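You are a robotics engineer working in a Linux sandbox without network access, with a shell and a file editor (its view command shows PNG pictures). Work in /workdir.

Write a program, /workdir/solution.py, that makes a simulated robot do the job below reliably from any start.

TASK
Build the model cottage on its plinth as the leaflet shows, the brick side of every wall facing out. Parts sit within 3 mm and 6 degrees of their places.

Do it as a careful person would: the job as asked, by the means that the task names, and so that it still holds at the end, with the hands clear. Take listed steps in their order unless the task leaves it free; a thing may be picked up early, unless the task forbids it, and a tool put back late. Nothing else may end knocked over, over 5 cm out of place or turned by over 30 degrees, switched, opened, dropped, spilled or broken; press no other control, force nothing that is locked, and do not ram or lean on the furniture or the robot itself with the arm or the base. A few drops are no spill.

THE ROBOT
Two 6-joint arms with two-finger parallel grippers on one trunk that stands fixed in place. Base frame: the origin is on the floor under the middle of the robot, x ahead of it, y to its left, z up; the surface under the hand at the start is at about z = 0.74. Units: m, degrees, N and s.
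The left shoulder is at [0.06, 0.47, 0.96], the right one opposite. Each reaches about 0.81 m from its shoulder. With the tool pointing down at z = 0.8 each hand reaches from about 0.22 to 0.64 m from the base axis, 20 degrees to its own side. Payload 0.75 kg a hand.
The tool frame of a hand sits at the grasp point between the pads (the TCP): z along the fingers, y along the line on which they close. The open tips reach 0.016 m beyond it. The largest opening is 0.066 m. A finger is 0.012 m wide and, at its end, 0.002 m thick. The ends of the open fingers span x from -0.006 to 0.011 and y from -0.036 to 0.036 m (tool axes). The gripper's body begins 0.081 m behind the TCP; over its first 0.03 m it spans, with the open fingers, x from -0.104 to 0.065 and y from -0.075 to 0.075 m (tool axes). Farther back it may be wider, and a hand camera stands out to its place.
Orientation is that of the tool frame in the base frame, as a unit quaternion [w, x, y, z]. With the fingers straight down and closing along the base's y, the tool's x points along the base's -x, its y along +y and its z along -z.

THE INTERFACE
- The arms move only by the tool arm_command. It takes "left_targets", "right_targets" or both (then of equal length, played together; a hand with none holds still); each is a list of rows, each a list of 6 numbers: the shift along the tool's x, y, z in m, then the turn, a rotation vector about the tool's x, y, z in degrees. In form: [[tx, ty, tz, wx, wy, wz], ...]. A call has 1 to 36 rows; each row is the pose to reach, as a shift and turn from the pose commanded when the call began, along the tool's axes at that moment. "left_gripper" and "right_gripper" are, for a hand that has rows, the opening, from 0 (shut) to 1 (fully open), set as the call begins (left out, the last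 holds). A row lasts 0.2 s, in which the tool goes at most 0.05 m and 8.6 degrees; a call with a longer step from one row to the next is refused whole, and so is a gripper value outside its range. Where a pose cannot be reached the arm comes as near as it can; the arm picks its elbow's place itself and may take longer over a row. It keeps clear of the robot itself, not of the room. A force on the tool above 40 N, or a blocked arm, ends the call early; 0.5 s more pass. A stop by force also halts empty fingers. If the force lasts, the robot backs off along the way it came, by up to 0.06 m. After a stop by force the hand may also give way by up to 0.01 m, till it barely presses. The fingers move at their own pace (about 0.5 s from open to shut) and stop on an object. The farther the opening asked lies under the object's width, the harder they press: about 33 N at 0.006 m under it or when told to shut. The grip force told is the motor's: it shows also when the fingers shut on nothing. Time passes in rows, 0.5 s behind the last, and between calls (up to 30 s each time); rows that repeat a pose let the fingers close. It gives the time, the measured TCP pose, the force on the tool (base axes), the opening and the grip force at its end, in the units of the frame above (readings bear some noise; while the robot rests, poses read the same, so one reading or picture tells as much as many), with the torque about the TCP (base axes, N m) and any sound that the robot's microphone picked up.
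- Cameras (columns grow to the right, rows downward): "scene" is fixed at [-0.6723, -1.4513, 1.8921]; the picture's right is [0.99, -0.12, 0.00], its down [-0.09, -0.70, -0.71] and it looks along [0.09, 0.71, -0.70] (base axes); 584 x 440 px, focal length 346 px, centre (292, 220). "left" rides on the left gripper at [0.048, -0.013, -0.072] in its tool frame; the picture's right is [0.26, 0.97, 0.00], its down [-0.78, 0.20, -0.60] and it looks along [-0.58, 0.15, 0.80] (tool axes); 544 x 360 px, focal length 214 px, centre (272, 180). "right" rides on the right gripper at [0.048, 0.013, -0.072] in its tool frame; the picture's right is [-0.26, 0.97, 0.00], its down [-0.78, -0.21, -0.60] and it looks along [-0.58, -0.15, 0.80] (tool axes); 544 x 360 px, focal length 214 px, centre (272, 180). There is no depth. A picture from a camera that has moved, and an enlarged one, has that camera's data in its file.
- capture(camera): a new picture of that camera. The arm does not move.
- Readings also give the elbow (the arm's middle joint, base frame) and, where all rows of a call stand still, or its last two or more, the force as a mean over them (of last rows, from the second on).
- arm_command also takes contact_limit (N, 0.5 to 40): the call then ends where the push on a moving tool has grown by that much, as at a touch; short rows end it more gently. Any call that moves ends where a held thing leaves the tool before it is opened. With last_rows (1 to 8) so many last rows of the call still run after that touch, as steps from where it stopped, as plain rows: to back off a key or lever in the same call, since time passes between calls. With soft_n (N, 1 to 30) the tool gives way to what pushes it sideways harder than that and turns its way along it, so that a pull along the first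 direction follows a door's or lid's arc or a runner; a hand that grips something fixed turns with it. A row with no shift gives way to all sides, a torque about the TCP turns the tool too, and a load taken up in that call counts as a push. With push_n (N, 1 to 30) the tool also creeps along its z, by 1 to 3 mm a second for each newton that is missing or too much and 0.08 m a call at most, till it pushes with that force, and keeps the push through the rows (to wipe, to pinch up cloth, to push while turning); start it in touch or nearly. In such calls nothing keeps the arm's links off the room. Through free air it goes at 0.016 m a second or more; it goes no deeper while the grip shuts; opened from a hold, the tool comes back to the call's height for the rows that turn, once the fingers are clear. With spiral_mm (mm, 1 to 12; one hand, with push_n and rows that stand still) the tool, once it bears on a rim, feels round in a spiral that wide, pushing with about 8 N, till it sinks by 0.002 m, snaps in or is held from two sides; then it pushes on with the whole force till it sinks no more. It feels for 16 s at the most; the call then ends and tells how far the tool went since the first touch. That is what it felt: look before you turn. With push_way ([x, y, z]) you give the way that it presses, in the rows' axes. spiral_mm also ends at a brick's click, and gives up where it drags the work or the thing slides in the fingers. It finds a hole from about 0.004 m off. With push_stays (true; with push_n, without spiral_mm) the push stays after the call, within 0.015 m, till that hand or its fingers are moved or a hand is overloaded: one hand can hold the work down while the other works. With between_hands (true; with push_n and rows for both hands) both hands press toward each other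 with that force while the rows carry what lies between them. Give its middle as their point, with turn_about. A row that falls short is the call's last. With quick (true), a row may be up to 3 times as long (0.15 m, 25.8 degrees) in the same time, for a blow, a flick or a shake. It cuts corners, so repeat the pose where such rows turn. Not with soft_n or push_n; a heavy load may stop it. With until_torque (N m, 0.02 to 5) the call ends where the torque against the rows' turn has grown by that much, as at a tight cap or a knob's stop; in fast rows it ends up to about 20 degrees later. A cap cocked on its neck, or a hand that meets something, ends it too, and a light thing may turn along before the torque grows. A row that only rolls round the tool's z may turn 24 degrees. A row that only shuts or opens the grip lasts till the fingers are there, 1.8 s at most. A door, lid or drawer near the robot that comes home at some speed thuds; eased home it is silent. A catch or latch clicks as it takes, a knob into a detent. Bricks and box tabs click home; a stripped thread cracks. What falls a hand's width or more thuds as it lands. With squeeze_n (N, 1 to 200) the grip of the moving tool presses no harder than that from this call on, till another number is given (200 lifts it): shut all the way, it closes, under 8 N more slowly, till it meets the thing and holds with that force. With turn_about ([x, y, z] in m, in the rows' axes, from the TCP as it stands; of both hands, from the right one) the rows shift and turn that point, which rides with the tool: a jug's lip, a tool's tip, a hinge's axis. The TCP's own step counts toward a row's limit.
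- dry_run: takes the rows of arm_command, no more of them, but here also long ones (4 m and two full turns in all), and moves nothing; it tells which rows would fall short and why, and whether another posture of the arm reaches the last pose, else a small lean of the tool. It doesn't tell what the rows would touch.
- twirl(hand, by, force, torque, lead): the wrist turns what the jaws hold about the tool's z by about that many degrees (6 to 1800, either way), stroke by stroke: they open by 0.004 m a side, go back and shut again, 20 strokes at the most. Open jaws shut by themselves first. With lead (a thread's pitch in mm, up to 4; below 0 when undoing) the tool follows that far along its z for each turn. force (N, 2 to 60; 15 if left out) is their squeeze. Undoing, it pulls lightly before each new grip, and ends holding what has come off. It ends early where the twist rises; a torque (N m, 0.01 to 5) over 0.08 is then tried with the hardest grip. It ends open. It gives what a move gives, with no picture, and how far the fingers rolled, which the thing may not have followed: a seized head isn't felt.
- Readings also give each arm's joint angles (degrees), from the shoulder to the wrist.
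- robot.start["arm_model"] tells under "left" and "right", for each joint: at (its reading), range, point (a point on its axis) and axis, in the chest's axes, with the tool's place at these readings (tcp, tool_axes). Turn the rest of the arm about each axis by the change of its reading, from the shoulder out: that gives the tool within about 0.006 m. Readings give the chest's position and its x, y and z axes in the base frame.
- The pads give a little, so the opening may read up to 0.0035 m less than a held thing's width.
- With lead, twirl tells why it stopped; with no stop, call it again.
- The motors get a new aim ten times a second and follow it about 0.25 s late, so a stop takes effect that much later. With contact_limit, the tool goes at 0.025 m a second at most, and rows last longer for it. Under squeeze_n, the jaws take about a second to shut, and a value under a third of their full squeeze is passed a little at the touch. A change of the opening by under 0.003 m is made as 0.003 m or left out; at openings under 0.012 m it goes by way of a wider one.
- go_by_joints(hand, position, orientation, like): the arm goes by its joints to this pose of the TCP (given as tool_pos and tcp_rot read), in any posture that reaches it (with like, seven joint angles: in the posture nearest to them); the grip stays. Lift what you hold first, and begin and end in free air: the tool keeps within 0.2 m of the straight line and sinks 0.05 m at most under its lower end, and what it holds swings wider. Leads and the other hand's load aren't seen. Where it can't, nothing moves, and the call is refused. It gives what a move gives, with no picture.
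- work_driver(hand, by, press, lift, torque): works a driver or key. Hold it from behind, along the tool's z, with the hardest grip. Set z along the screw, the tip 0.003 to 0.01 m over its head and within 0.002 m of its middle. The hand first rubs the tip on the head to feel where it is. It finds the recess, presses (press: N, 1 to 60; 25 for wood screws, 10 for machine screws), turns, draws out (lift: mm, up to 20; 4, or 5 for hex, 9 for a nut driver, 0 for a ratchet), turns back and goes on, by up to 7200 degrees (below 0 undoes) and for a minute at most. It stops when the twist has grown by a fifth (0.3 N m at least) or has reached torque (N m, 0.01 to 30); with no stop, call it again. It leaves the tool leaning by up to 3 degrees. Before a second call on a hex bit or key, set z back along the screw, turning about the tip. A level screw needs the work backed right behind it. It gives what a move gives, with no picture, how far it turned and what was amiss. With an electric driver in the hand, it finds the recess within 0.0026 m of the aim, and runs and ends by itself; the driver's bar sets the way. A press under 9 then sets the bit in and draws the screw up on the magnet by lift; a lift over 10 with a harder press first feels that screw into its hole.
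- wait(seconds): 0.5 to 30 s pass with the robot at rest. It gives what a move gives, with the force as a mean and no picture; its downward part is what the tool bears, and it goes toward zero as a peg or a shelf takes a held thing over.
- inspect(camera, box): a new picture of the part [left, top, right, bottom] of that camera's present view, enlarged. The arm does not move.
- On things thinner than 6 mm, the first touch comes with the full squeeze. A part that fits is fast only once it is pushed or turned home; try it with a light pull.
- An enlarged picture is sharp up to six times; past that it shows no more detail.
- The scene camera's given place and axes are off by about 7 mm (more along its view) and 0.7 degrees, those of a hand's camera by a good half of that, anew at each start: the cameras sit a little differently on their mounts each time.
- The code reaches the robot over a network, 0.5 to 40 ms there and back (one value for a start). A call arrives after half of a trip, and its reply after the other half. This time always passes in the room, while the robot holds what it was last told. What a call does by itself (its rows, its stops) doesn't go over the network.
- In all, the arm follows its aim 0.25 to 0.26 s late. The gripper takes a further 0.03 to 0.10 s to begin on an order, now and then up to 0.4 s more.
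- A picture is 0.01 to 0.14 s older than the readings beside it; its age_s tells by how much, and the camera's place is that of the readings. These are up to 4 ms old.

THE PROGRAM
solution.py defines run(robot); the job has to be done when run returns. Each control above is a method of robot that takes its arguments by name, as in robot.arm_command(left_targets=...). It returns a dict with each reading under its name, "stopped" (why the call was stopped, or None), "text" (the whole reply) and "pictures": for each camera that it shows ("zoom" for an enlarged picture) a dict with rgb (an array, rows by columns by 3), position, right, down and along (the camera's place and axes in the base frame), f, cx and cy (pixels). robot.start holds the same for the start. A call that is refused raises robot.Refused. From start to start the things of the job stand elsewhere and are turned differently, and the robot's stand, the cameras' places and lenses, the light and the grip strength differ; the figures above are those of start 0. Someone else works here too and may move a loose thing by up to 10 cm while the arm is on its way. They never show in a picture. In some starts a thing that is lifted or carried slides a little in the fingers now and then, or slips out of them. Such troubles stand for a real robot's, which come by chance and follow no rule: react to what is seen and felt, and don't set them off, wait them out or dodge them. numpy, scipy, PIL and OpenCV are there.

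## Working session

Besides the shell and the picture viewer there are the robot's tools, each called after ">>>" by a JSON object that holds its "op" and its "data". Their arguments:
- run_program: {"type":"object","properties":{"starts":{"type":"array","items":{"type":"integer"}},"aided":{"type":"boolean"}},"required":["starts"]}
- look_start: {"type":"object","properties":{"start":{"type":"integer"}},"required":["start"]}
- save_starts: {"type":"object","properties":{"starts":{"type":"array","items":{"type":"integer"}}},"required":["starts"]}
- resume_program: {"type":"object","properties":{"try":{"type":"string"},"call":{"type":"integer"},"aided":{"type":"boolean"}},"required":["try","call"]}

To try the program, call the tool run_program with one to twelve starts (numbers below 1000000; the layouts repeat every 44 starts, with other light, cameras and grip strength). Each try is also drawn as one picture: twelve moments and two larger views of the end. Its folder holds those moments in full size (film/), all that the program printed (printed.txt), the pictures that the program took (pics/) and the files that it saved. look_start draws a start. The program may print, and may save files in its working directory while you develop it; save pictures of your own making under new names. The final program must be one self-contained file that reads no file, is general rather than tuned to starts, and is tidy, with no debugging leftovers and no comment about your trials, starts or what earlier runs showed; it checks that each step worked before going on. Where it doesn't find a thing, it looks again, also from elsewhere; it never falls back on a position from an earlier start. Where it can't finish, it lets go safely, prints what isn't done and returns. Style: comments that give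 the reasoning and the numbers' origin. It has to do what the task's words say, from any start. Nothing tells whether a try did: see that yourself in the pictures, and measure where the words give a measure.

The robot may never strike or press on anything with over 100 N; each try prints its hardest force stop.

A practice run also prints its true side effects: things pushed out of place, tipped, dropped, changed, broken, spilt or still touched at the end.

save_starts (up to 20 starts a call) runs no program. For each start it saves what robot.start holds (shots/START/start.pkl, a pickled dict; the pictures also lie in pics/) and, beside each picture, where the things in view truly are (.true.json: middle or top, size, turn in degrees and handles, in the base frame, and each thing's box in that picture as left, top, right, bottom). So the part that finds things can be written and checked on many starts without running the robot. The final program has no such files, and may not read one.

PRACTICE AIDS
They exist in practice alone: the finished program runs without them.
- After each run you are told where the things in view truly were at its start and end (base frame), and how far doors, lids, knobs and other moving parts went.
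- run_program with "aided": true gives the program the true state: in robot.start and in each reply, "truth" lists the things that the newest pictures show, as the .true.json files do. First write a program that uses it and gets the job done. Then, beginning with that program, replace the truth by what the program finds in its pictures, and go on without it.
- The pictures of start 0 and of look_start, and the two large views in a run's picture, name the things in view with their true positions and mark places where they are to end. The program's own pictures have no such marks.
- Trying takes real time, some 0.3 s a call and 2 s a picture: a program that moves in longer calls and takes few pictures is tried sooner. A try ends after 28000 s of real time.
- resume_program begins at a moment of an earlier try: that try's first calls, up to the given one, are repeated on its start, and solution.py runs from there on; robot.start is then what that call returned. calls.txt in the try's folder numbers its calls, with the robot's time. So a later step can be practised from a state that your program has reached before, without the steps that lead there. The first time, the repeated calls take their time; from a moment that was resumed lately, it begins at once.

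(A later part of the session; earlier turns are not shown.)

```bash
cd /workdir; cat src/i_plan.py src/j_look.py
```

```text
from h_room import *  # DEV

# ----------------------------------------------------------------------------
# Choosing grasps. An arm reaches the far parts only with its hand tilted, and some not
# in any grasp that it could also build them in with; these change hands in the air.
# ----------------------------------------------------------------------------
PAD = np.array([2, 0, 10]) * MM     # where the pads hold a thing: 6 mm short of the tips (tool axes)
BACK = pose((0, 0, -0.05))          # from a grasp to where the fingers are clear of the thing
ROOMY, TIGHT = 18 * MM, 9 * MM      # how much wider than a thing the fingers open
HOVER = 18 * MM                     # a part waits so high over its hole, and is lifted so far out of one


class Part:
    """A kind of part. width: between the pads; entry: how far it slides into its place; turns: how
    many ways round it fits; contacts: where the pads may hold it, with the cost of each place."""

    def __init__(self, kind, width, entry, turns, closings, contacts, step=15):
        self.shape, self.width, self.entry = SHAPES[kind], width * MM, entry * MM
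        self.turns = pose(R=about(2, np.arange(turns) * 2 * np.pi / turns))
        self.closings, self.contacts, self.step = closings, contacts, step

    def grasps(self):
        """Poses of the tool in the part's axes, every `step` degrees round each contact, and their costs."""
        rows = np.array(list(itertools.product(range(len(self.contacts)), self.closings, np.arange(0, 360, self.step))))
        contact = np.array(self.contacts, float)[rows[:, 0].astype(int)]
        R = about(2, rows[:, 1] * DEG) @ about(1, rows[:, 2] * DEG)
        G = pose(contact[:, :3] * MM - R @ PAD, R)
        body = solids_of([(None, self.shape, np.eye(4))])

        def gaps(opening, tools):
            return clearance(solids_of([(None, hand_shape(side, opening_of(opening)), tools) for side in SIDES]), body, 0.01)

        fits = (gaps(self.width + 4 * MM, G) > 0) & (gaps(self.width + ROOMY, G) > 4 * MM) & (gaps(0, G @ BACK) > 8 * MM)
        return G[fits], contact[fits, 3]


SQUARE, FLAT, ROUND = (0, 90, 180, 270), (0, 180), range(0, 360, 30)
WALL_CONTACTS = [(x, 0, 63, abs(x) / 100) for x in range(-48, 49, 6)] + [(x, 0, 14, 0.5) for x in (-46, 22, 46)]
PARTS = {
    "pier": Part("pier", 23.3, 15, 1, SQUARE, [(0, 0, z, cost) for z, cost in ((61, 0), (48, 0.1), (30, 0.3), (10, 0.5))], 9),
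    "doorway wall": Part("doorway wall", 6.5, 72, 1, FLAT, WALL_CONTACTS, 7.5),
    "weathered wall": Part("weathered wall", 6.5, 72, 1, FLAT, WALL_CONTACTS, 7.5),
    "gable": Part("gable", 6.5, 72, 1, FLAT, [(0, 0, 104, 0), (-18, 0, 90, 0.1), (18, 0, 90, 0.1), (-34, 0, 78, 0.3),
                                              (34, 0, 78, 0.3), (-24, 0, 14, 0.5), (24, 0, 14, 0.5)]),
    "door": Part("door", 5.3, 10, 1, FLAT, [(0, 0, 47, 0), (0, 0, 2, 1)], 7.5),
    "stack": Part("stack", 21.5, 16, 4, SQUARE, [(0, 0, z, cost) for z, cost in ((141, 0), (115, 0), (80, 0.2), (30, 0.5))]),
    "lamp post": Part("lamp post", 14.5, 15, 12, ROUND, [(0, 0, 66, 0), (0, 0, 6, 1)]),
    "pot": Part("pot", 17.5, 10, 12, ROUND, [(0, 0, 13, 0)]),
    "roof": Part("roof", 10, 46, 1, FLAT, [(x, 0, 67.5, abs(x) / 40) for x in (-8, -25, -45, -70, 70)])}


def kind_of(name):
    return name if name in SHAPES else next(kind for kind in SHAPES if kind in name)


def part_of(name):
    return PARTS[kind_of(name)]


def posture_costs(room, side, tools, others, width, load=None):
    """The cost of taking an arm through each row of tool poses; infinite where it cannot."""
    Q = inverse(side, tools)
    able = allowed(Q).all(1)
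    Q, costs = Q[able], np.full(len(tools), np.inf)
    if len(Q):
        gaps = room.gaps(side, Q.reshape(-1, 6), others, width, load, cap=0.012).reshape(len(Q), -1).min(1)
        costs[able] = np.where(gaps > 1.5 * MM, 2 * strain(Q).max(1) + 3 * (1 - gaps / 0.012) ** 3, np.inf)
    return costs


def approach_costs(room, side, tools, others, width):
    """The costs of bringing the open fingers to tool poses, or away from them, and the openings."""
    way = tools[:, None] @ pose(BACK[:3, 3] * np.array([0, 0.3, 0.65, 1])[:, None])
    costs = np.array([posture_costs(room, side, way, others, width + extra) + penalty
                      for extra, penalty in ((ROOMY, 0), (TIGHT, 0.6))])
    return costs.min(0), width + np.where(costs.argmin(0), TIGHT, ROOMY)


def rise_costs(room, side, tools, others, width, heights):
    """The costs of taking the closed hand straight up or down between two heights over tool poses."""
    way = np.stack([shifted(tools, EZ * z) for z in np.linspace(*heights, 4)], 1)
    return posture_costs(room, side, way, others, width)


def lift_height(room, name):
    """Enough to draw a part out of its place on the plinth, out of its rack, or from behind a rail."""
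    entry = part_of(name).entry
    return (entry if room.bases.get(name) == "plinth" else min(entry, 22 * MM)) + HOVER


def pick_costs(room, name):
    """For each arm and grasp. A part that another one lies on had better wait."""
    part, others, lift = part_of(name), room.bodies((), [name]), lift_height(room, name)
    tools = room.places[name] @ part.grasps[0]
    loose = [body for body in others if body[0] in NAMES and body[0] not in room.bases]
    rising = solids_of([(name, part.shape, shifted(room.places[name], np.outer([0.012, 0.025], EZ)))])
    covered = bool(loose) and clearance(rising, solids_of(loose), 0.01).min() <= 0
    return np.array([4 * covered + part.grasps[1] + approach_costs(room, side, tools, others, part.width)[0] +
                     0.5 * rise_costs(room, side, tools, others, part.width, (0, lift)) for side in SIDES])


def place_costs(room, name, target, side, grasps):
    """For each grasp: the cost of building a part in, the best way round for the part, and how far
    short of its seat it is let go. Between the gables a tilted hand may have no room to see a
    wall all the way down; well into its grooves, that slides home by itself."""
    part, others = part_of(name), room.bodies((), [name])
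    tools = ((target @ part.turns)[:, None] @ grasps).reshape(-1, 4, 4)
    shorts = np.array([0, 8, 16, 24, 32, 40, 48] if part.entry > 0.05 else [0]) * MM
    costs = []
    for short in shorts:
        # Pushing along the fingers keeps a part from turning in them; nor is it turned round without need.
        cost = 1.5 * (1 + tools[:, 2, 2]) + (short > 0) + short / 0.015 + 0.4 * (np.arange(len(tools)) >= len(grasps))
        cost += 0.5 * rise_costs(room, side, tools, others, part.width, (short, part.entry + HOVER))
        able = np.isfinite(cost)
        cost[able] += approach_costs(room, side, shifted(tools[able], EZ * short), others, part.width)[0]
        costs.append(cost)
        if cost.min() < 1.5 and len(grasps) > 1:
            break
    costs = np.reshape(costs, (-1, len(grasps)))
    short, turn = np.divmod(costs.argmin(0), len(part.turns))
    return costs.min(0), part.turns[turn], shorts[short]


@functools.lru_cache(maxsize=None)
def meeting_postures(side):
    """Easy postures that put a hand between the shoulders, well over the kit."""
    n = 30000
    Q = inverse(side, pose(RANDOM.uniform((0.28, -0.08, 1.0), (0.44, 0.08, 1.16), (n, 3)),
                           Rotation.from_quat(RANDOM.normal(size=(n, 4))).as_matrix()))
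    Q = Q[allowed(Q)]
    return Q[np.argsort(strain(Q))[:3000]]


def meeting(room, name, giver, grasp, take):
    """The giver's posture for handing a thing over, or None."""
    part, taker, others = part_of(name), OTHER[giver], room.bodies((), [name])
    Q = meeting_postures(giver)
    tools = {giver: forward(giver, Q)}
    tools[taker] = tools[giver] @ inv(grasp) @ take
    costs = np.zeros(len(Q))
    for side in SIDES:
        for T in (tools[side], tools[side] @ BACK):
            P = inverse(side, T)
            costs += np.where(allowed(P), strain(P) + 0.1 * (P[:, 3] ** 2), np.inf)
    for i in np.argsort(costs)[:min(8, np.isfinite(costs).sum())]:
        postures = {side: inverse(side, np.array([tools[side][i], tools[side][i] @ BACK])) for side in SIDES}
        forearm = {side: room.links(side, postures[side][0], part.width)[1:] for side in SIDES}
        if all(room.gaps(side, postures[side], others + forearm[OTHER[side]], part.width + ROOMY,
                         (part.shape, inv(grasp)) if side == giver else None, cap=0.03).min() >= 0.03 for side in SIDES):
            return Q[i]
    return None


HANDOVER_COST = 5


def handover_costs(giver, grasps, takes, width, besides, limit):
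    """The cost for each grasp of the giver and each of the taker, with what the pair costs
    `besides`; infinite where the open hands come within 7 mm. The pairs are tried in the order
    of their promise, as long as they may beat `limit`, a function of the costs so far."""
    mine, theirs = (hand_shape(side, opening_of(width + TIGHT + 3 * MM)) for side in (giver, OTHER[giver]))
    between = inv(grasps)[:, None] @ takes
    facing, pads = between[..., 2, 2], np.linalg.norm(between[..., :3, :3] @ PAD + between[..., :3, 3] - PAD, axis=2)
    least = np.where((facing < 0.55) & (pads > 0.02), besides + HANDOVER_COST + 0.5 * (facing + 0.4) ** 2, np.inf)
    costs, order = np.full(least.shape, np.inf), cheapest(least, 30000)
    for first in range(0, len(order), 1000):
        pairs = tuple(order[first:first + 1000].T)
        if least[pairs][0] >= limit(costs):
            break
        gaps = clearance(solids_of([(None, theirs, between[pairs])]), solids_of([(None, mine, np.eye(4))]), 0.02)
        costs[pairs] = np.where(gaps > 7 * MM, least[pairs] + 4 * (1 - gaps / 0.02) ** 2, np.inf)
    return costs


def cheapest(costs, count):
    """The indices of the least of some costs, without the infinite ones."""
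    order = np.argsort(costs, axis=None)[:min(count, np.isfinite(costs).sum())]
    return order if costs.ndim == 1 else np.transpose(np.unravel_index(order, costs.shape))


def handover_series(room, name, starts, ends, limit):
    """The cheapest series [(side, grasp)] with up to three changes of hands that costs less than
    `limit`, or None. starts: side -> (grasps, costs); ends: side -> costs of the part's grasps."""
    part, found, limit = part_of(name), None, min(limit, 50.0)
    grasps = part.grasps[0]
    between = grasps[np.isclose(np.sin(4 * np.arccos(np.clip(grasps[:, 2, 2], -1, 1))), 0)]     # every 45 degrees
    # A front: the hand that has the part, its possible grasps, their costs and the series that lead there.
    fronts = [(side, G, costs, [[(side, grasp)] for grasp in G]) for side, (G, costs) in starts.items()]
    for _ in range(3):
        for giver, G, costs, series in fronts:
            taker = OTHER[giver]
            total = handover_costs(giver, G, grasps, part.width, costs[:, None] + ends[taker],
                                   lambda c: min(limit, np.partition(c, 9, axis=None)[9]))
            for i, k in cheapest(total, 30):
                whole = series[i] + [(taker, grasps[k])]
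                if total[i, k] < limit and all(meeting(room, name, side, grasp, take) is not None
                                               for (side, grasp), (_, take) in zip(whole, whole[1:])):
                    limit, found = total[i, k], whole
        bound, onward = limit - HANDOVER_COST - min(end.min() for end in ends.values()), []
        for giver, G, costs, series in fronts:
            total = handover_costs(giver, G, between, part.width, costs[:, None], lambda c: bound)
            onward.append((OTHER[giver], between, total.min(0),
                           [series[i] + [(OTHER[giver], grasp)] for i, grasp in zip(total.argmin(0), between)]))
        fronts = onward
    return found


def plan(room, names, sites):
    """Which of some like parts goes to the first of their sites, and by what series of grasps.
    After troubles the costs are blurred, so that another way gets its turn."""
    grasps = part_of(names[0]).grasps[0]

    def blurred(costs):
        return costs + RANDOM.exponential(0.5 * room.setbacks, costs.shape)

    ends = [blurred(np.array([place_costs(room, names[0], room.places["plinth"] @ site, side, grasps)[0] for side in SIDES]))
            for site in sites]
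    for side, (name, grasp) in room.held.items():
        direct = place_costs(room, name, room.places["plinth"] @ sites[0], side, inv(grasp)[None])[0][0]
        series = handover_series(room, name, {side: (inv(grasp)[None], np.zeros(1))}, dict(zip(SIDES, ends[0])), direct)
        if series or np.isfinite(direct):
            return name, series or [(side, inv(grasp))]
        raise Trouble(f"the {name} cannot be built in as it is held")
    picks = [blurred(pick_costs(room, name)) for name in names]
    # Each site should get a part that needs no change of hands, and the first one a part that can be had now.
    guess = np.array([[min((pick + end).min(), pick.min() + end.min() + HANDOVER_COST + 2, 100 if k == 0 else 30)
                       for k, end in enumerate(ends)] for pick in picks])
    orders = sorted(itertools.permutations(range(len(names))), key=lambda order: guess[order, range(len(order))].sum())
    for i in dict.fromkeys(order[0] for order in orders):
        direct = picks[i] + ends[0]
        series = handover_series(room, names[i], {side: (grasps, costs) for side, costs in zip(SIDES, picks[i])},
                                 dict(zip(SIDES, ends[0])), direct.min())
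        series = series or [(SIDES[arm], grasps[k]) for arm, k in cheapest(direct, 1)]
        if series:
            return names[i], series
    raise Trouble(f"no arm can both take the {names[0]} and build it in")
from i_plan import *  # DEV
from g_plinth import *  # DEV
from devlog import *  # DEV

# ----------------------------------------------------------------------------
# Measuring known things with the hands' cameras
# ----------------------------------------------------------------------------
BASES = ("plinth", "wall board", "roof board")
BASE_SLACK = spread((0.05, 0.05, 0.4), (1.5, 1.5, 0.2))     # they slide a little when pressed on
LOOSE_SLACK = spread(2, 2)                                  # of a thing about to be measured
GRIP_SLACK = spread((1.2, 2.5, 1.5), (2.5, 0.8, 2.5))       # tool axes: the pads fix only what they close on


def rest_slack(room, name):
    """How far a thing that has been measured and left alone may be from where it is taken to be.
    Built parts stand flat in their holes, but nothing holds the roof along its ridge."""
    if name in BASES:
        return BASE_SLACK
    if name == "roof":
        return spread(1, (2.5, 0.7, 0.7))
    return spread((0.4, 0.4, 1.5), (0.6, 0.6, 0.3)) if name in room.built else spread(1, 0.7)


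def put(room, name, T, base=None):
    room.shapes[name], room.places[name] = SHAPES[kind_of(name)], T
    room.lost.pop(name, None)
    room.bases.pop(name, None)
    if base:
        room.bases[name] = base


def take_away(room, name):
    for known in (room.places, room.bases, room.built):
        known.pop(name, None)


def lose(room, name):
    room.lost[name] = room.places[name]
    take_away(room, name)


def middle_of(room, name):
    return apply(room.pose_of(name), room.shapes[name].middle)


def neighbours(room, point, without=(), reach=0.1, count=3):
    """The parts at rest that are nearest to a point and the boards under them, as landmarks."""
    away = {name: np.linalg.norm(middle_of(room, name) - point) for name in room.places
            if name in NAMES and name not in without}
    near = [name for name in sorted(away, key=away.get)[:count] if away[name] < reach]
    return near + sorted({room.bases[name] for name in [*near, *without] if name in room.bases})


def measure(room, views, name, slack, landmarks=(), guess=None):
    """Fits a thing, the hands and some landmarks round it to pictures. A held thing's slack is about the pads."""
    bodies = real(room.bodies(SIDES if any(view.frame in SIDES for view in views) else ()))
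    poses, priors, holder = {n: T for n, _, T in bodies}, {}, room.holder(name)
    poses[name] = poses[name] if guess is None else guess
    for other in [*landmarks, name]:
        base = room.bases.get(other)
        priors[other] = Prior(inv(poses.get(base, np.eye(4))) @ poses[other], slack if other == name else rest_slack(room, other), base)
    if holder:
        priors[holder] = Prior(forward(holder, room.arms[holder].q), HAND_SLACK)
        priors[name] = Prior(pose(PAD), slack, holder, inv(poses[name]) @ poses[holder] @ pose(PAD))
    for view in views:
        priors[view.frame] = Prior(view.tool, view.slack)
        poses.setdefault(view.frame, view.tool)
    return Fit(views, poses, priors, {n: shape for n, shape, _ in bodies}, [name, *landmarks]).hunt()


def adopt(room, fit, name):
    """Takes over what a fit found for a thing, the hands and the bases. What rests on a base goes
    with it; built parts count as being in their places, lest errors add up."""
    for base in set(BASES) & set(fit.priors):
        T, before = fit.poses[base], inv(room.places[base])
        T = upright(T[0, 3], T[1, 3], room.places[base][2, 3], yaw_of(T))
        for other in [base] + [n for n in room.bases if room.bases[n] == base]:
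            room.places[other] = T @ before @ room.places[other]
    for side in set(SIDES) & set(fit.priors):
        room.arms[side].bias = fit.poses[side] @ inv(forward(side, room.arms[side].q))
    if room.holder(name):
        room.held[room.holder(name)] = name, inv(fit.poses[room.holder(name)]) @ fit.poses[name]
    elif name not in BASES and name not in room.built:
        room.places[name] = fit.poses[name]


def surround(room, name, by=0.015):
    """The corners of a box round a thing."""
    shape = room.shapes[name]
    return apply(room.pose_of(name), shape.bounds.corners + by * np.sign(shape.bounds.corners - shape.middle))


def recognise(room, views, name, slack, landmarks, guesses=(None,)):
    """The fit of a thing that is about where it is expected, or at one of some guesses; or None."""
    for factor in (1, 3):
        fit = max((measure(room, views, name, slack * factor, landmarks, guess) for guess in guesses),
                  key=lambda f: np.prod(f.support(name)) / (f.support(name)[1] + 10))
        support, count = fit.support(name)
        note_fit(room, fit, name)  # DEV
        if support > SEEN and count >= 12:
            return fit
    return None


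def look(room, sides, name, slack, landmarks=()):
    """Measures a thing with the cameras as they stand; tells whether it was where it is expected."""
    fit = recognise(room, [room.arms[side].picture(surround(room, name)) for side in sides], name, slack, landmarks)
    if fit:
        adopt(room, fit, name)
    return fit is not None


def skin(room, name, near=None, count=40):
    """Some points just off a thing's faces, all over it or on its third nearest to a point, and their normals."""
    T, patches = room.pose_of(name), room.shapes[name].patches
    if near is not None:
        patches = patches[np.argsort(np.linalg.norm(apply(T, patches[:, :3]) - near, axis=1))[:len(patches) // 3]]
    patches = patches[RANDOM.permutation(len(patches))[:count]]
    return apply(T, patches[:, :3] + 2 * MM * patches[:, 3:6]), patches[:, 3:6] @ T[:3, :3].T


def watch(room, side, groups, others, taken):
    """Brings a camera to where it sees the most of each group (points, normals, weight), and
    from another side than the cameras `taken`."""
    points, normals = (np.concatenate([group[k] for group in groups]) for k in (0, 1))
    middle = groups[0][0].mean(0)
    Q, cameras, free = room.viewpoints(side, points, (0.19, 0.33), others, (8, 60), margin=0.025)
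    sight = cameras[:, None, :3, 3] - points
    shown = free * np.sqrt(np.maximum((unit(sight) * normals).sum(2), 0)) / np.linalg.norm(sight, axis=2)
    score = -0.3 * strain(Q) - 0.05 * np.linalg.norm((Q - room.arms[side].q) * EFFORT, axis=1)
    for part, (_, _, weight) in zip(np.split(shown, np.cumsum([len(g[0]) for g in groups]), 1), groups):
        score += weight * np.log(part.mean(1) + 0.02)
    for eye in taken:
        score += 0.7 * np.log(np.linalg.norm(cross(unit(cameras[:, :3, 3] - middle), unit(eye - middle)), axis=1) + 0.05)
    if not any(room.visit(side, q) for q in Q[np.argsort(-score)[:8]]):
        raise Trouble(f"no place for the {side} hand to watch from")


def observe(room, side, name, slack, anchor, point, way=(), move=True, guesses=(None,)):
    """Measures a part against the anchor that it is to meet at a point, with the camera of the hand
    that handles it and with the other hand's. That one keeps out of the `way` (bodies), and goes on to
    further places while the views disagree or leave a doubt of over 0.6 mm. Returns the fit or None."""
    own, watcher = room.arms[side], room.arms[OTHER[side]]
    near = neighbours(room, point, [name, anchor], 0.12)
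    landmarks = list(dict.fromkeys(["plinth", anchor] + [n for n in near if n in room.built]))
    groups = [(*skin(room, name), 1.0), (*skin(room, anchor, point), 0.7)]
    groups += [(*skin(room, n, count=25), 0.6 / len(landmarks)) for n in landmarks]
    scope = np.r_[surround(room, name), groups[1][0]]
    if name == "roof":
        scope = np.r_[scope, surround(room, "plinth", 0)]
    views, best = [], None
    for _ in range(3):
        if move or views:
            eyes = [(view.tool @ view.mount)[:3, 3] for view in views] or [(own.tool @ own.mount)[:3, 3]]
            views[1:] = [view.kept() for view in views[1:]]
            watch(room, watcher.side, groups, room.bodies([side]) + list(way), eyes)
        views = (views or [own.picture(scope)]) + [watcher.picture(scope)]
        fit = recognise(room, views, name, slack, landmarks, guesses)
        if fit:
            best, votes = fit, [fit.support(name, view.frame) for view in views]
            note("   doubt", round(fit.doubt(name, anchor, point) / MM, 2))  # DEV
            if fit.doubt(name, anchor, point) < 0.6 * MM and all(s > SEEN or n < 25 for s, n in votes):
                break
    if best:
        adopt(room, best, name)
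    return best
```

```bash
cd /workdir; cat src/j_search.py src/k_survey.py
```

```text
from j_look import *  # DEV

# ----------------------------------------------------------------------------
# Searching for a part that may lie anywhere and anyhow
# ----------------------------------------------------------------------------
# log(red / green), log(green / blue) and log(brightness) of MATERIALS, less those of the table in
# the same picture: medians over close pictures in many lights. They scatter the more, the stronger they are.
PALETTE = np.array([(0, 0, 0), (0.36, 0.36, -0.45), (0.09, -0.03, -0.22), (0.40, 0.31, -0.32), (0.79, 0.31, -0.9),
                    (0.34, 0.11, -1.1), (0.30, 0.38, -0.36), (0.30, 0.24, -0.58), (0.03, -0.15, -0.6),
                    (0.63, 0.33, -0.45), (-0.33, 0.24, -1.25), (0.15, 0.03, -1.9)])
PALETTE_SPREAD = np.c_[0.035 + 0.16 * np.abs(PALETTE[:, :2]) + 0.05 * (PALETTE[:, 2:] < -1.5), np.full(len(PALETTE), 0.55)]
BLOCK = 2       # pixels are judged in blocks of 2 x 2


def materials_of(shape):
    return np.unique(shape.patches[:, 7]).astype(int)


def colours_of(view):
    log = cv2.resize(view.log, tuple(view.size // BLOCK), interpolation=cv2.INTER_AREA)
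    return log.reshape(-1, 3) @ np.array([[1, 0, 1 / 3], [-1, 1, 1 / 3], [0, -1, 1 / 3]])


def table_colour(views):
    """The table fills much of a wide picture, and is the least red thing in it."""
    colours = [colours_of(view)[view.open[::BLOCK, ::BLOCK].ravel()] for view in views]
    return np.median([np.median(c[c[:, 0] < np.percentile(c[:, 0], 35)], 0) for c in colours], 0)


class Evidence:
    """How much better each material explains each pixel of a view than what is known to be there."""

    def __init__(self, room, view, table):
        self.view, self.camera = view, view.tool @ view.mount
        self.rays, self.size = view.rays(BLOCK).reshape(-1, 3) @ self.camera[:3, :3].T, view.size // BLOCK
        self.free = view.open[::BLOCK, ::BLOCK].ravel()
        self.depth = (TABLE - self.camera[2, 3]) / np.minimum(self.rays[:, 2], -0.1)
        # The table's near edge lies 0.2 m before the middle of the boards; anything may show beyond it.
        self.known = np.zeros((len(self.rays), len(MATERIALS)), np.float32)
        self.known[self.camera[0, 3] + self.rays[:, 0] * self.depth < room.places["outskirts"][0, 3] - 0.18] = 1
        self.known[:, 0] = 1
        off = (((colours_of(view) - table)[:, None] - PALETTE) / PALETTE_SPREAD) ** 2
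        self.likely = (1 + off.sum(2) / 4) ** -3.5 / PALETTE_SPREAD.prod(1)      # Student's t
        self.add(real(room.bodies(())))

    def add(self, bodies):
        for _, shape, T in bodies:
            eye = apply(inv(T), self.camera[:3, 3])
            points = eye + self.rays * self.depth[:, None] @ T[:3, :3]
            near = np.flatnonzero(shape.bounds.entry(eye, points, 0) < 1)
            share = np.min([solid.entry(eye, points[near], 0) for solid in shape.solids], 0)
            self.depth[near] *= share
            self.known[near[share < 1]] = np.isin(np.arange(len(MATERIALS)), materials_of(shape))
        # The borders of known things are unsure by a block, and deep shade may be anywhere.
        known = cv2.dilate(self.known.reshape(*self.size[::-1], -1), np.ones((3, 3), np.uint8)).reshape(self.known.shape)
        known[:, -1] = np.maximum(known[:, -1], 0.3)
        ground = (known * self.likely).max(1, keepdims=True)
        self.odds = np.clip(np.log((self.likely + 1) / (ground + 1)), -3, 3)

    def read(self, points):
        """The blocks that points lie in, and whether these are in sight."""
        pixels, depth = self.view.project(self.camera, points)
        at = ((pixels + 0.5) / BLOCK).astype(int)
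        index = np.clip(at[..., 1] * self.size[0] + at[..., 0], 0, len(self.depth) - 1)
        return index, self.view.inside(pixels, 0) & (depth < self.depth[index] + 4 * MM) & self.free[index]

    def score(self, patches, T):
        """For each pose of a part: the odds summed over what would be seen of it (square centimetres)."""
        turn = np.swapaxes(T[:, :3, :3], 1, 2)
        points = patches[:, :3] @ turn + T[:, None, :3, 3]
        facing = ((patches[:, 3:6] @ turn) * unit(self.camera[:3, 3] - T[:, None, :3, 3])).sum(2)
        index, seen = self.read(points)
        return (self.odds[index, patches[:, 7].astype(int)] * seen * np.maximum(facing, 0)) @ patches[:, 6] * 1e4


def lookalikes(shape):
    """The turns about its middle that leave a part's bulk as it is; the first is none."""
    size = np.ptp(shape.corners, axis=0)
    turns = [R for R in Rotation.create_group("O").as_matrix().round() if np.allclose(np.abs(R @ size), size, rtol=0.15)]
    turns.sort(key=lambda R: -np.trace(R))
    return pose(shape.middle - np.array(turns) @ shape.middle, turns)


def colour_score(evidence, shape, T):
    patches = shape.patches[::max(1, len(shape.patches) // 100)].copy()
    patches[:, 6] *= shape.patches[:, 6].sum() / patches[:, 6].sum()
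    return sum(e.score(patches, T) for e in evidence)


def climb(evidence, shape, T, steps, flips=0.3):
    """Improves each of some poses by trial and error, a share of the trials being lookalikes;
    none sinks into the table."""
    centre, twins = pose(shape.middle), lookalikes(shape)
    for step in steps:
        tries = T[:, None] @ twins[RANDOM.integers(len(twins), size=(len(T), 12)) * (RANDOM.random((len(T), 12)) < flips)]
        change = RANDOM.normal(size=(len(T), 12, 6)) * spread(20, 7) * step * RANDOM.random((len(T), 12, 1))
        tries = np.concatenate([T[:, None], nudged(tries @ centre, change) @ inv(centre)], 1)
        lowest = (tries[..., 2, :3] @ shape.corners.T).min(-1) + tries[..., 2, 3]
        tries[..., 2, 3] += np.maximum(TABLE - lowest, 0)
        scores = colour_score(evidence, shape, tries.reshape(-1, 4, 4)).reshape(len(T), -1)
        T = tries[np.arange(len(T)), scores.argmax(1)]
    return T, scores.max(1)


def unlike(shape, T, scores, gap, count):
    """The best of some poses whose corners lie more than `gap` from those of any better one."""
    corners, chosen = shape.bounds.corners @ np.swapaxes(T[:, :3, :3], 1, 2) + T[:, None, :3, 3], []
    distance = np.full(len(T), np.inf)
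    while len(chosen) < count and distance.max() > gap:
        chosen.append(np.where(distance > gap, scores, -np.inf).argmax())
        distance = np.minimum(distance, np.linalg.norm(corners[:, :, None] - corners[chosen[-1]], axis=3).min(2).mean(1))
    return T[chosen], scores[chosen]


def proposals(evidence, shape, area):
    """Poses in an area where the colours speak for a part, best first, and their scores."""
    spots, odds = grid(*area, TABLE + np.arange(0.005, 0.12, 0.008), 0.007), 0
    for e in evidence:
        index, seen = e.read(spots)
        odds = odds + e.odds[:, materials_of(shape)].max(1)[index] * seen
    spots = spots[np.argsort(-odds)[RANDOM.integers(700, size=6000)]]
    T = pose(spots, Rotation.from_quat(RANDOM.normal(size=(6000, 4))).as_matrix()) @ pose(-shape.middle)
    scores = colour_score(evidence, shape, T)
    for gap, count, steps in ((0.012, 200, (1.5, 1.5, 1, 1)), (0.01, 50, (1, 1, 0.7, 0.7, 0.5, 0.5)),
                              (0.008, 10, np.geomspace(0.6, 0.15, 15))):
        T, scores = climb(evidence, shape, unlike(shape, T, scores, gap, count)[0], steps)
    return unlike(shape, T, scores, 0.008, 4)


def tour(room, side, postures):
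    """Takes an arm to each of some postures that it can get to, the nearest first."""
    postures = list(postures)
    while postures:
        if room.visit(side, postures.pop(int(np.argmin(np.abs(postures - room.arms[side].q).max(1))))):
            yield room.arms[side]


def gather(room, points, count, scope=None):
    """Pictures of `scope` from so many places that together see each of some points from unlike sides."""
    free = [side for side in SIDES if side not in room.held]
    options = [room.viewpoints(side, points, (0.22, 0.5), room.bodies(()), (25, 90), margin=0.025) for side in free]
    sides = np.repeat(free, [len(Q) for Q, _, _ in options])
    Q, cameras, seen = (np.concatenate(each) for each in zip(*options))
    sights = cameras[:, None, :3, 3] - points
    worth = seen / np.linalg.norm(sights, axis=2) * np.exp(-0.2 * strain(Q))[:, None]
    sights, novelty, times, chosen = unit(sights), np.ones(seen.shape), np.zeros(len(points)), []
    for _ in range(min(count, len(Q))):
        k = (worth * novelty / (1 + times)).sum(1).argmax()
        novelty = np.where(seen[k], np.minimum(novelty, np.linalg.norm(sights - sights[k], axis=2) / (45 * DEG)), novelty)
        times, chosen = times + seen[k], chosen + [k]
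    views = []
    for side in SIDES:
        if side in sides[chosen]:
            room.visit(OTHER[side], HOME[OTHER[side]])
            views += [arm.picture(points if scope is None else scope).kept()
                      for arm in tour(room, side, Q[chosen][sides[chosen] == side])]
    if not views:
        raise Trouble("no place to look from")
    return views


def align(room, views, point):
    """Corrects the poses that pictures were taken from by the known things in them."""
    near = [name for name in neighbours(room, point, (), 0.25, 5) if name not in BASES]
    fit = measure(room, views, "plinth", BASE_SLACK, [name for name in BASES[1:] if name in room.places] + near)
    adopt(room, fit, "plinth")
    for view in views:
        view.tool, view.slack = fit.poses[view.frame], HAND_SLACK / 3
    return views


def likeliest(room, views, evidence, name, guesses):
    """Of some poses that differ in which way round a part is, the one that its edges and
    colours speak for the most; None if its edges are not there at all."""
    shape, found = SHAPES[kind_of(name)], []
    guesses, scores = climb(evidence, shape, guesses, np.geomspace(0.5, 0.15, 8), flips=0)
    for T in guesses[np.argsort(-scores)[:4]]:
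        trial = room.imagined()
        put(trial, name, T)
        fit = measure(trial, views, name, spread(3, 2.5))
        found.append((*fit.support(name), colour_score(evidence, shape, fit.poses[name][None])[0], fit))
        if found[0][0] < 0.8 * SEEN:
            break
    support, count, colour, fit = max(found, key=lambda f: f[0] + 0.3 * f[2] / max(scores.max(), 1e-9))
    note("  likeliest", name, fit.poses[name][:3, 3], [f"{f[0]:.2f}/{f[1]}/{f[2]:.0f}" for f in found])  # DEV
    note_views(fit)  # DEV
    return fit.poses[name] if support > SEEN and count >= 30 and colour > 0 else None


def confirm(room, name, guesses, table):
    """Takes close pictures of a find from three sides; the part's pose, or None."""
    trial = room.imagined()
    put(trial, name, guesses[0])
    views = gather(trial, skin(trial, name, count=60)[0], 3, surround(trial, name, 0.025))
    return likeliest(room, views, [Evidence(room, view, table) for view in views], name, guesses)


def search(room, names, middle, reach, hints):
    """Looks for some like parts within `reach` of a spot on the table, first upright at the poses
    `hints`. Tells whether all have been found."""
    shape, views = SHAPES[kind_of(names[0])], []
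    area, twins = middle[:2, None] + [-reach, reach], lookalikes(shape)

    def missing():
        return [name for name in names if name not in room.places]

    def identify(guess, turns):
        name = missing()[0]
        T = likeliest(room, views, evidence, name, guess @ turns)
        T = None if T is None else confirm(room, name, T @ turns, table)
        if T is not None:
            put(room, name, T)
            for each in evidence:
                each.add([(name, shape, T)])
        return T is not None

    def unlike_any(T, spots):
        return all(np.linalg.norm(apply(T, shape.middle) - spot) > 0.012 for spot in spots)

    for count in (6, 4):
        points = grid(*area, TABLE + 0.03, reach / 5.5)
        views += align(room, gather(room, points, count), points.mean(0))
        table, misses = table_colour(views), []
        evidence = [Evidence(room, view, table) for view in views]
        for T in hints:
            if (missing() and unlike_any(T, [middle_of(room, name) for name in NAMES if name in room.places])
                    and colour_score(evidence, shape, T @ twins).max() > 0):
                identify(T, twins[twins[:, 2, 2] > 0.9])
        while missing() and len(misses) < 3:
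            fresh = [T for T in proposals(evidence, shape, area)[0] if unlike_any(T, misses)]
            if not fresh:
                break
            if not identify(fresh[0], twins):
                misses.append(apply(fresh[0], shape.middle))
        if not missing():
            return True
    return False
from j_search import *  # DEV

# ----------------------------------------------------------------------------
# Getting to know the arms' errors and where things are, and finding them again after a trouble
# ----------------------------------------------------------------------------
AHEAD = upright(0.46, 0, PLINTH_TOP)        # the middle of what both arms reach


@contextlib.contextmanager
def keeping_high(room):
    """While things may lie where they are not known to, the hands stay over them all."""
    if "plinth" in room.places:
        room.go_home()
    room.shapes["unknown"], room.places["unknown"] = UNKNOWN, np.eye(4)
    try:
        yield
    finally:
        del room.places["unknown"]


def calibrate_arms(room):
    """The plinth serves as the target: each hand sights it from about eight unlike postures."""
    plinth, sightings = AHEAD, []
    top = level((-0.11, 0.11), (-0.09, 0.09), 0)

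    def sight(arm, enlarge):
        nonlocal plinth
        view = arm.picture(apply(plinth, top * enlarge))
        fits = [sight_plinth(view, plinth, spread(3, 15))]
        if fits[0].support("plinth")[0] < 0.62:
            fits += [sight_plinth(view, guess, spread(5, 25)) for guess in plinth_guesses(view)]
        fit = max(fits, key=lambda f: f.support("plinth")[0])
        support, count = fit.support("plinth")
        note("sight", arm.side, len(fits), round(support, 2), count)  # DEV
        if support > 0.58 and count > 100:      # wrong fits stay under 0.5
            seen = inv(view.tool @ view.mount) @ fit.poses["plinth"]
            sightings.append((arm.side, arm.reading, seen, fit.cov))
            plinth = plinth if len(sightings) > 1 else upright(*fit.poses["plinth"][:2, 3], PLINTH_TOP, yaw_of(fit.poses["plinth"]))
            plinth, misfits = calibrate(room.arms, sightings, plinth)
            note("   ", plinth[:3, 3], yaw_of(plinth) / DEG, misfits.round(1))  # DEV

    room.go_home()
    for side in SIDES:
        def count():
            return sum(s[0] == side for s in sightings)

        for _ in range(6):      # steep, wide views until it is found
            if not count():
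                aim = plinth[:3, 3] + RANDOM.normal(size=3) * (0.03, 0.06, 0) * (not sightings)
                Q, _, seen = room.viewpoints(side, aim + grid((-0.15, 0.15), (-0.2, 0.2), 0, 0.05), (0.34, 0.44),
                                             room.bodies([OTHER[side]]), (55, 90))
                for arm in tour(room, side, Q[cheapest(0.1 * strain(Q) - seen.mean(1), 1)]):
                    sight(arm, 4)
        for _ in range(3):
            if 0 < count() < 7:
                Q, _, seen = room.viewpoints(side, apply(plinth, np.r_[0.8 * top, [0 * EZ]]), (0.25, 0.42),
                                             room.bodies([OTHER[side]]), (30, 90), 400, 0.03)
                Q, chosen = Q[seen.sum(1) >= 4], [s[1] + room.arms[side].offsets for s in sightings if s[0] == side]
                while len(chosen) < 8:
                    chosen.append(Q[np.linalg.norm((Q[:, None] - chosen) * [2, 2, 2, 1, 1.5, 0.6], axis=2).min(1).argmax()])
                for arm in tour(room, side, chosen[count():]):
                    sight(arm, 1.4 if count() < 2 else 1)
        room.go(side, HOME[side])
        if count() < 5:
            raise Trouble(f"the plinth is not found by the {side} camera")
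    put(room, "plinth", plinth)


def fit_board(room, views, board, middle):
    """Tries the best unlike guesses for a board with the parts in its racks, and tells whether one fits."""
    racked, tried = [name for name in RACKS[board] if room.bases.get(name) == board or name in room.lost], []
    for T in matches(views, board_template(board), [(*middle, TABLE + 0.008)], np.arange(0, 360, 3) * DEG, 0):
        if len(tried) < 4 and all(apart(T, G)[0] > 0.03 or apart(T, G)[1] > 15 * DEG for G in tried):
            tried.append(T)
            trial = room.imagined()
            put(trial, board, shifted(T, -0.008 * EZ))
            for name in racked:
                put(trial, name, trial.places[board] @ RACKS[board][name], board)
            fit = measure(trial, views, board, spread((0.05, 0.05, 2), (5, 5, 0.2)), [*racked, "plinth"])
            support = np.mean([fit.support(name)[0] for name in (board, *racked)])
            note(board, round(support, 2), fit.poses[board][:3, 3])  # DEV
            if support > SEEN:
                room.__dict__.update(trial.__dict__)
                adopt(room, fit, board)
                return True
    return False


def find_board(room, board):
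    """The boards lie at the two sides of the plinth; the one with the walls is looked for on the left first."""
    for way in np.array([1, -1, 1, -1]) * (1 if board == "wall board" else -1):
        middle = room.places["plinth"][:2, 3] + (0, 0.28 * way)
        views = gather(room, np.r_[middle, TABLE] + grid((-0.18, 0.18), (-0.18, 0.18), 0.01, 0.045), 3)
        if fit_board(room, views, board, middle):
            return
    raise Trouble(f"the {board} is not found")


def find_leaflet(room):
    """The leaflet stands 0.2 m behind the middle of the kit, and leaves the hands little room there."""
    guesses = [room.places["outskirts"] @ upright(0.2, y, 0, -90 * DEG) for y in (0, -0.03, 0.03, -0.06, 0.06)]
    trial = room.imagined()
    put(trial, "leaflet", guesses[0])
    views = gather(trial, apply(guesses[0], SHAPES["leaflet"].edges[::3, 0] + (0, -0.01, 0.01)), 3, surround(trial, "leaflet", 0.07))
    fit = recognise(trial, views, "leaflet", spread((0.5, 0.3, 2), (12, 8, 1)), BASES, guesses)
    if not fit:
        raise Trouble("the leaflet is not found")
    put(room, "leaflet", fit.poses["leaflet"])


def survey(room):
    """Finds what is not known yet of the arms' errors and the things that carry or bound the work."""
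    if all(name in room.places for name in (*BASES, "leaflet")):
        return
    with keeping_high(room):
        if "plinth" not in room.places:
            calibrate_arms(room)
        for board in RACKS:
            if board not in room.places:
                find_board(room, board)
        if "leaflet" not in room.places:
            room.shapes["outskirts"] = OUTSKIRTS
            room.places["outskirts"] = pose(np.mean([room.places[board][:3, 3] for board in RACKS], 0))
            find_leaflet(room)


def free_sites(room, name):
    """The places on the plinth that are left for a part."""
    names, sites = next(step for step in STEPS if name in step[0])
    return [site for site in sites if all(apart(site, room.built[n])[0] > MM for n in names if n in room.built)]


def judge(room, name, T, sites, limit):
    """Counts a part at pose T as built if it sits at one of some sites, within a share of the
    3 mm and 6 degrees that are allowed; else as lying where it does."""
    part, plinth, base = part_of(name), room.places["plinth"], room.bases.get(name)
    take_away(room, name)
    put(room, name, T, base)
    for site in (site @ turn for site in sites for turn in part.turns):
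        off = inv(plinth @ site) @ T
        distance = np.linalg.norm(apply(off, part.shape.middle) - part.shape.middle)
        angle = np.arccos(min(off[2, 2], 1)) if len(part.turns) > 4 else apart(np.eye(4), off)[1]
        if distance < limit * 3 * MM and angle < limit * 6 * DEG:
            put(room, name, plinth @ site, "plinth")
            room.built[name] = site
            break
    note("judge", name, name in room.built, min((change_to(plinth @ s @ t, T) / spread(1, 1) for s in sites for t in part.turns), key=np.linalg.norm))  # DEV
    return name in room.built


def find_lost(room):
    """Searches for every part whose place is not known: where it was last, then round each base."""
    for names, _ in STEPS:
        names = [name for name in names if name in room.lost]
        if not names:
            continue
        sites = free_sites(room, names[0])
        racks = [room.places[board] @ T for board in RACKS for name, T in RACKS[board].items() if kind_of(name) == kind_of(names[0])]
        racks = racks or [room.places["wall board"] @ site(x, y, 0, 26) for x, y in PIER_RACK]
        hints = racks + [room.places["plinth"] @ T for T in sites if room.lost[names[0]] is not None]
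        # Piers that have fallen out of their rack lie up to 0.2 m from its middle.
        areas = [(T[:3, 3], 0.16) for T in map(room.lost.get, names) if T is not None] or [(np.mean(racks, 0)[:3, 3], 0.22)]
        with keeping_high(room):
            if not any(search(room, names, *area, hints) for area in areas + [(room.places[base][:3, 3], 0.25) for base in BASES]):
                raise Trouble(f"the {next(name for name in names if name in room.lost)} is not found")
        for name in names:
            judge(room, name, room.places[name], free_sites(room, name) or sites, 0.75)


def review(room, bases):
    """Looks whether the parts on and round some bases are still where they were."""
    with keeping_high(room):
        for base in bases:
            names = [name for name in NAMES if name in room.places and base == room.bases.get(name, min(
                BASES, key=lambda b: np.linalg.norm(middle_of(room, b) - middle_of(room, name))))]
            on = [name for name in names if name in room.bases]
            views = gather(room, np.concatenate([skin(room, name, count=20)[0] for name in (base, *names)]), 4,
                           np.concatenate([surround(room, name) for name in (base, *names)]))
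            fit = recognise(room, views, base, BASE_SLACK, on)
            if not fit:
                raise Trouble(f"the {base} is not where it was")
            adopt(room, fit, base)
            for view in views:
                view.tool, view.slack = fit.poses[view.frame], HAND_SLACK / 3
            for name in names:
                fit = measure(room, views, name, LOOSE_SLACK, [base])
                note_fit(room, fit, name)  # DEV
                support, count = fit.support(name)
                if count < 40:      # hidden, and so out of harm's way
                    continue
                T = room.places[base] @ inv(fit.poses[base]) @ fit.poses[name]
                if support < SEEN:
                    lose(room, name)
                elif name in room.built:
                    judge(room, name, T, [room.built[name]], 1.0)
                else:
                    room.places[name] = T
```

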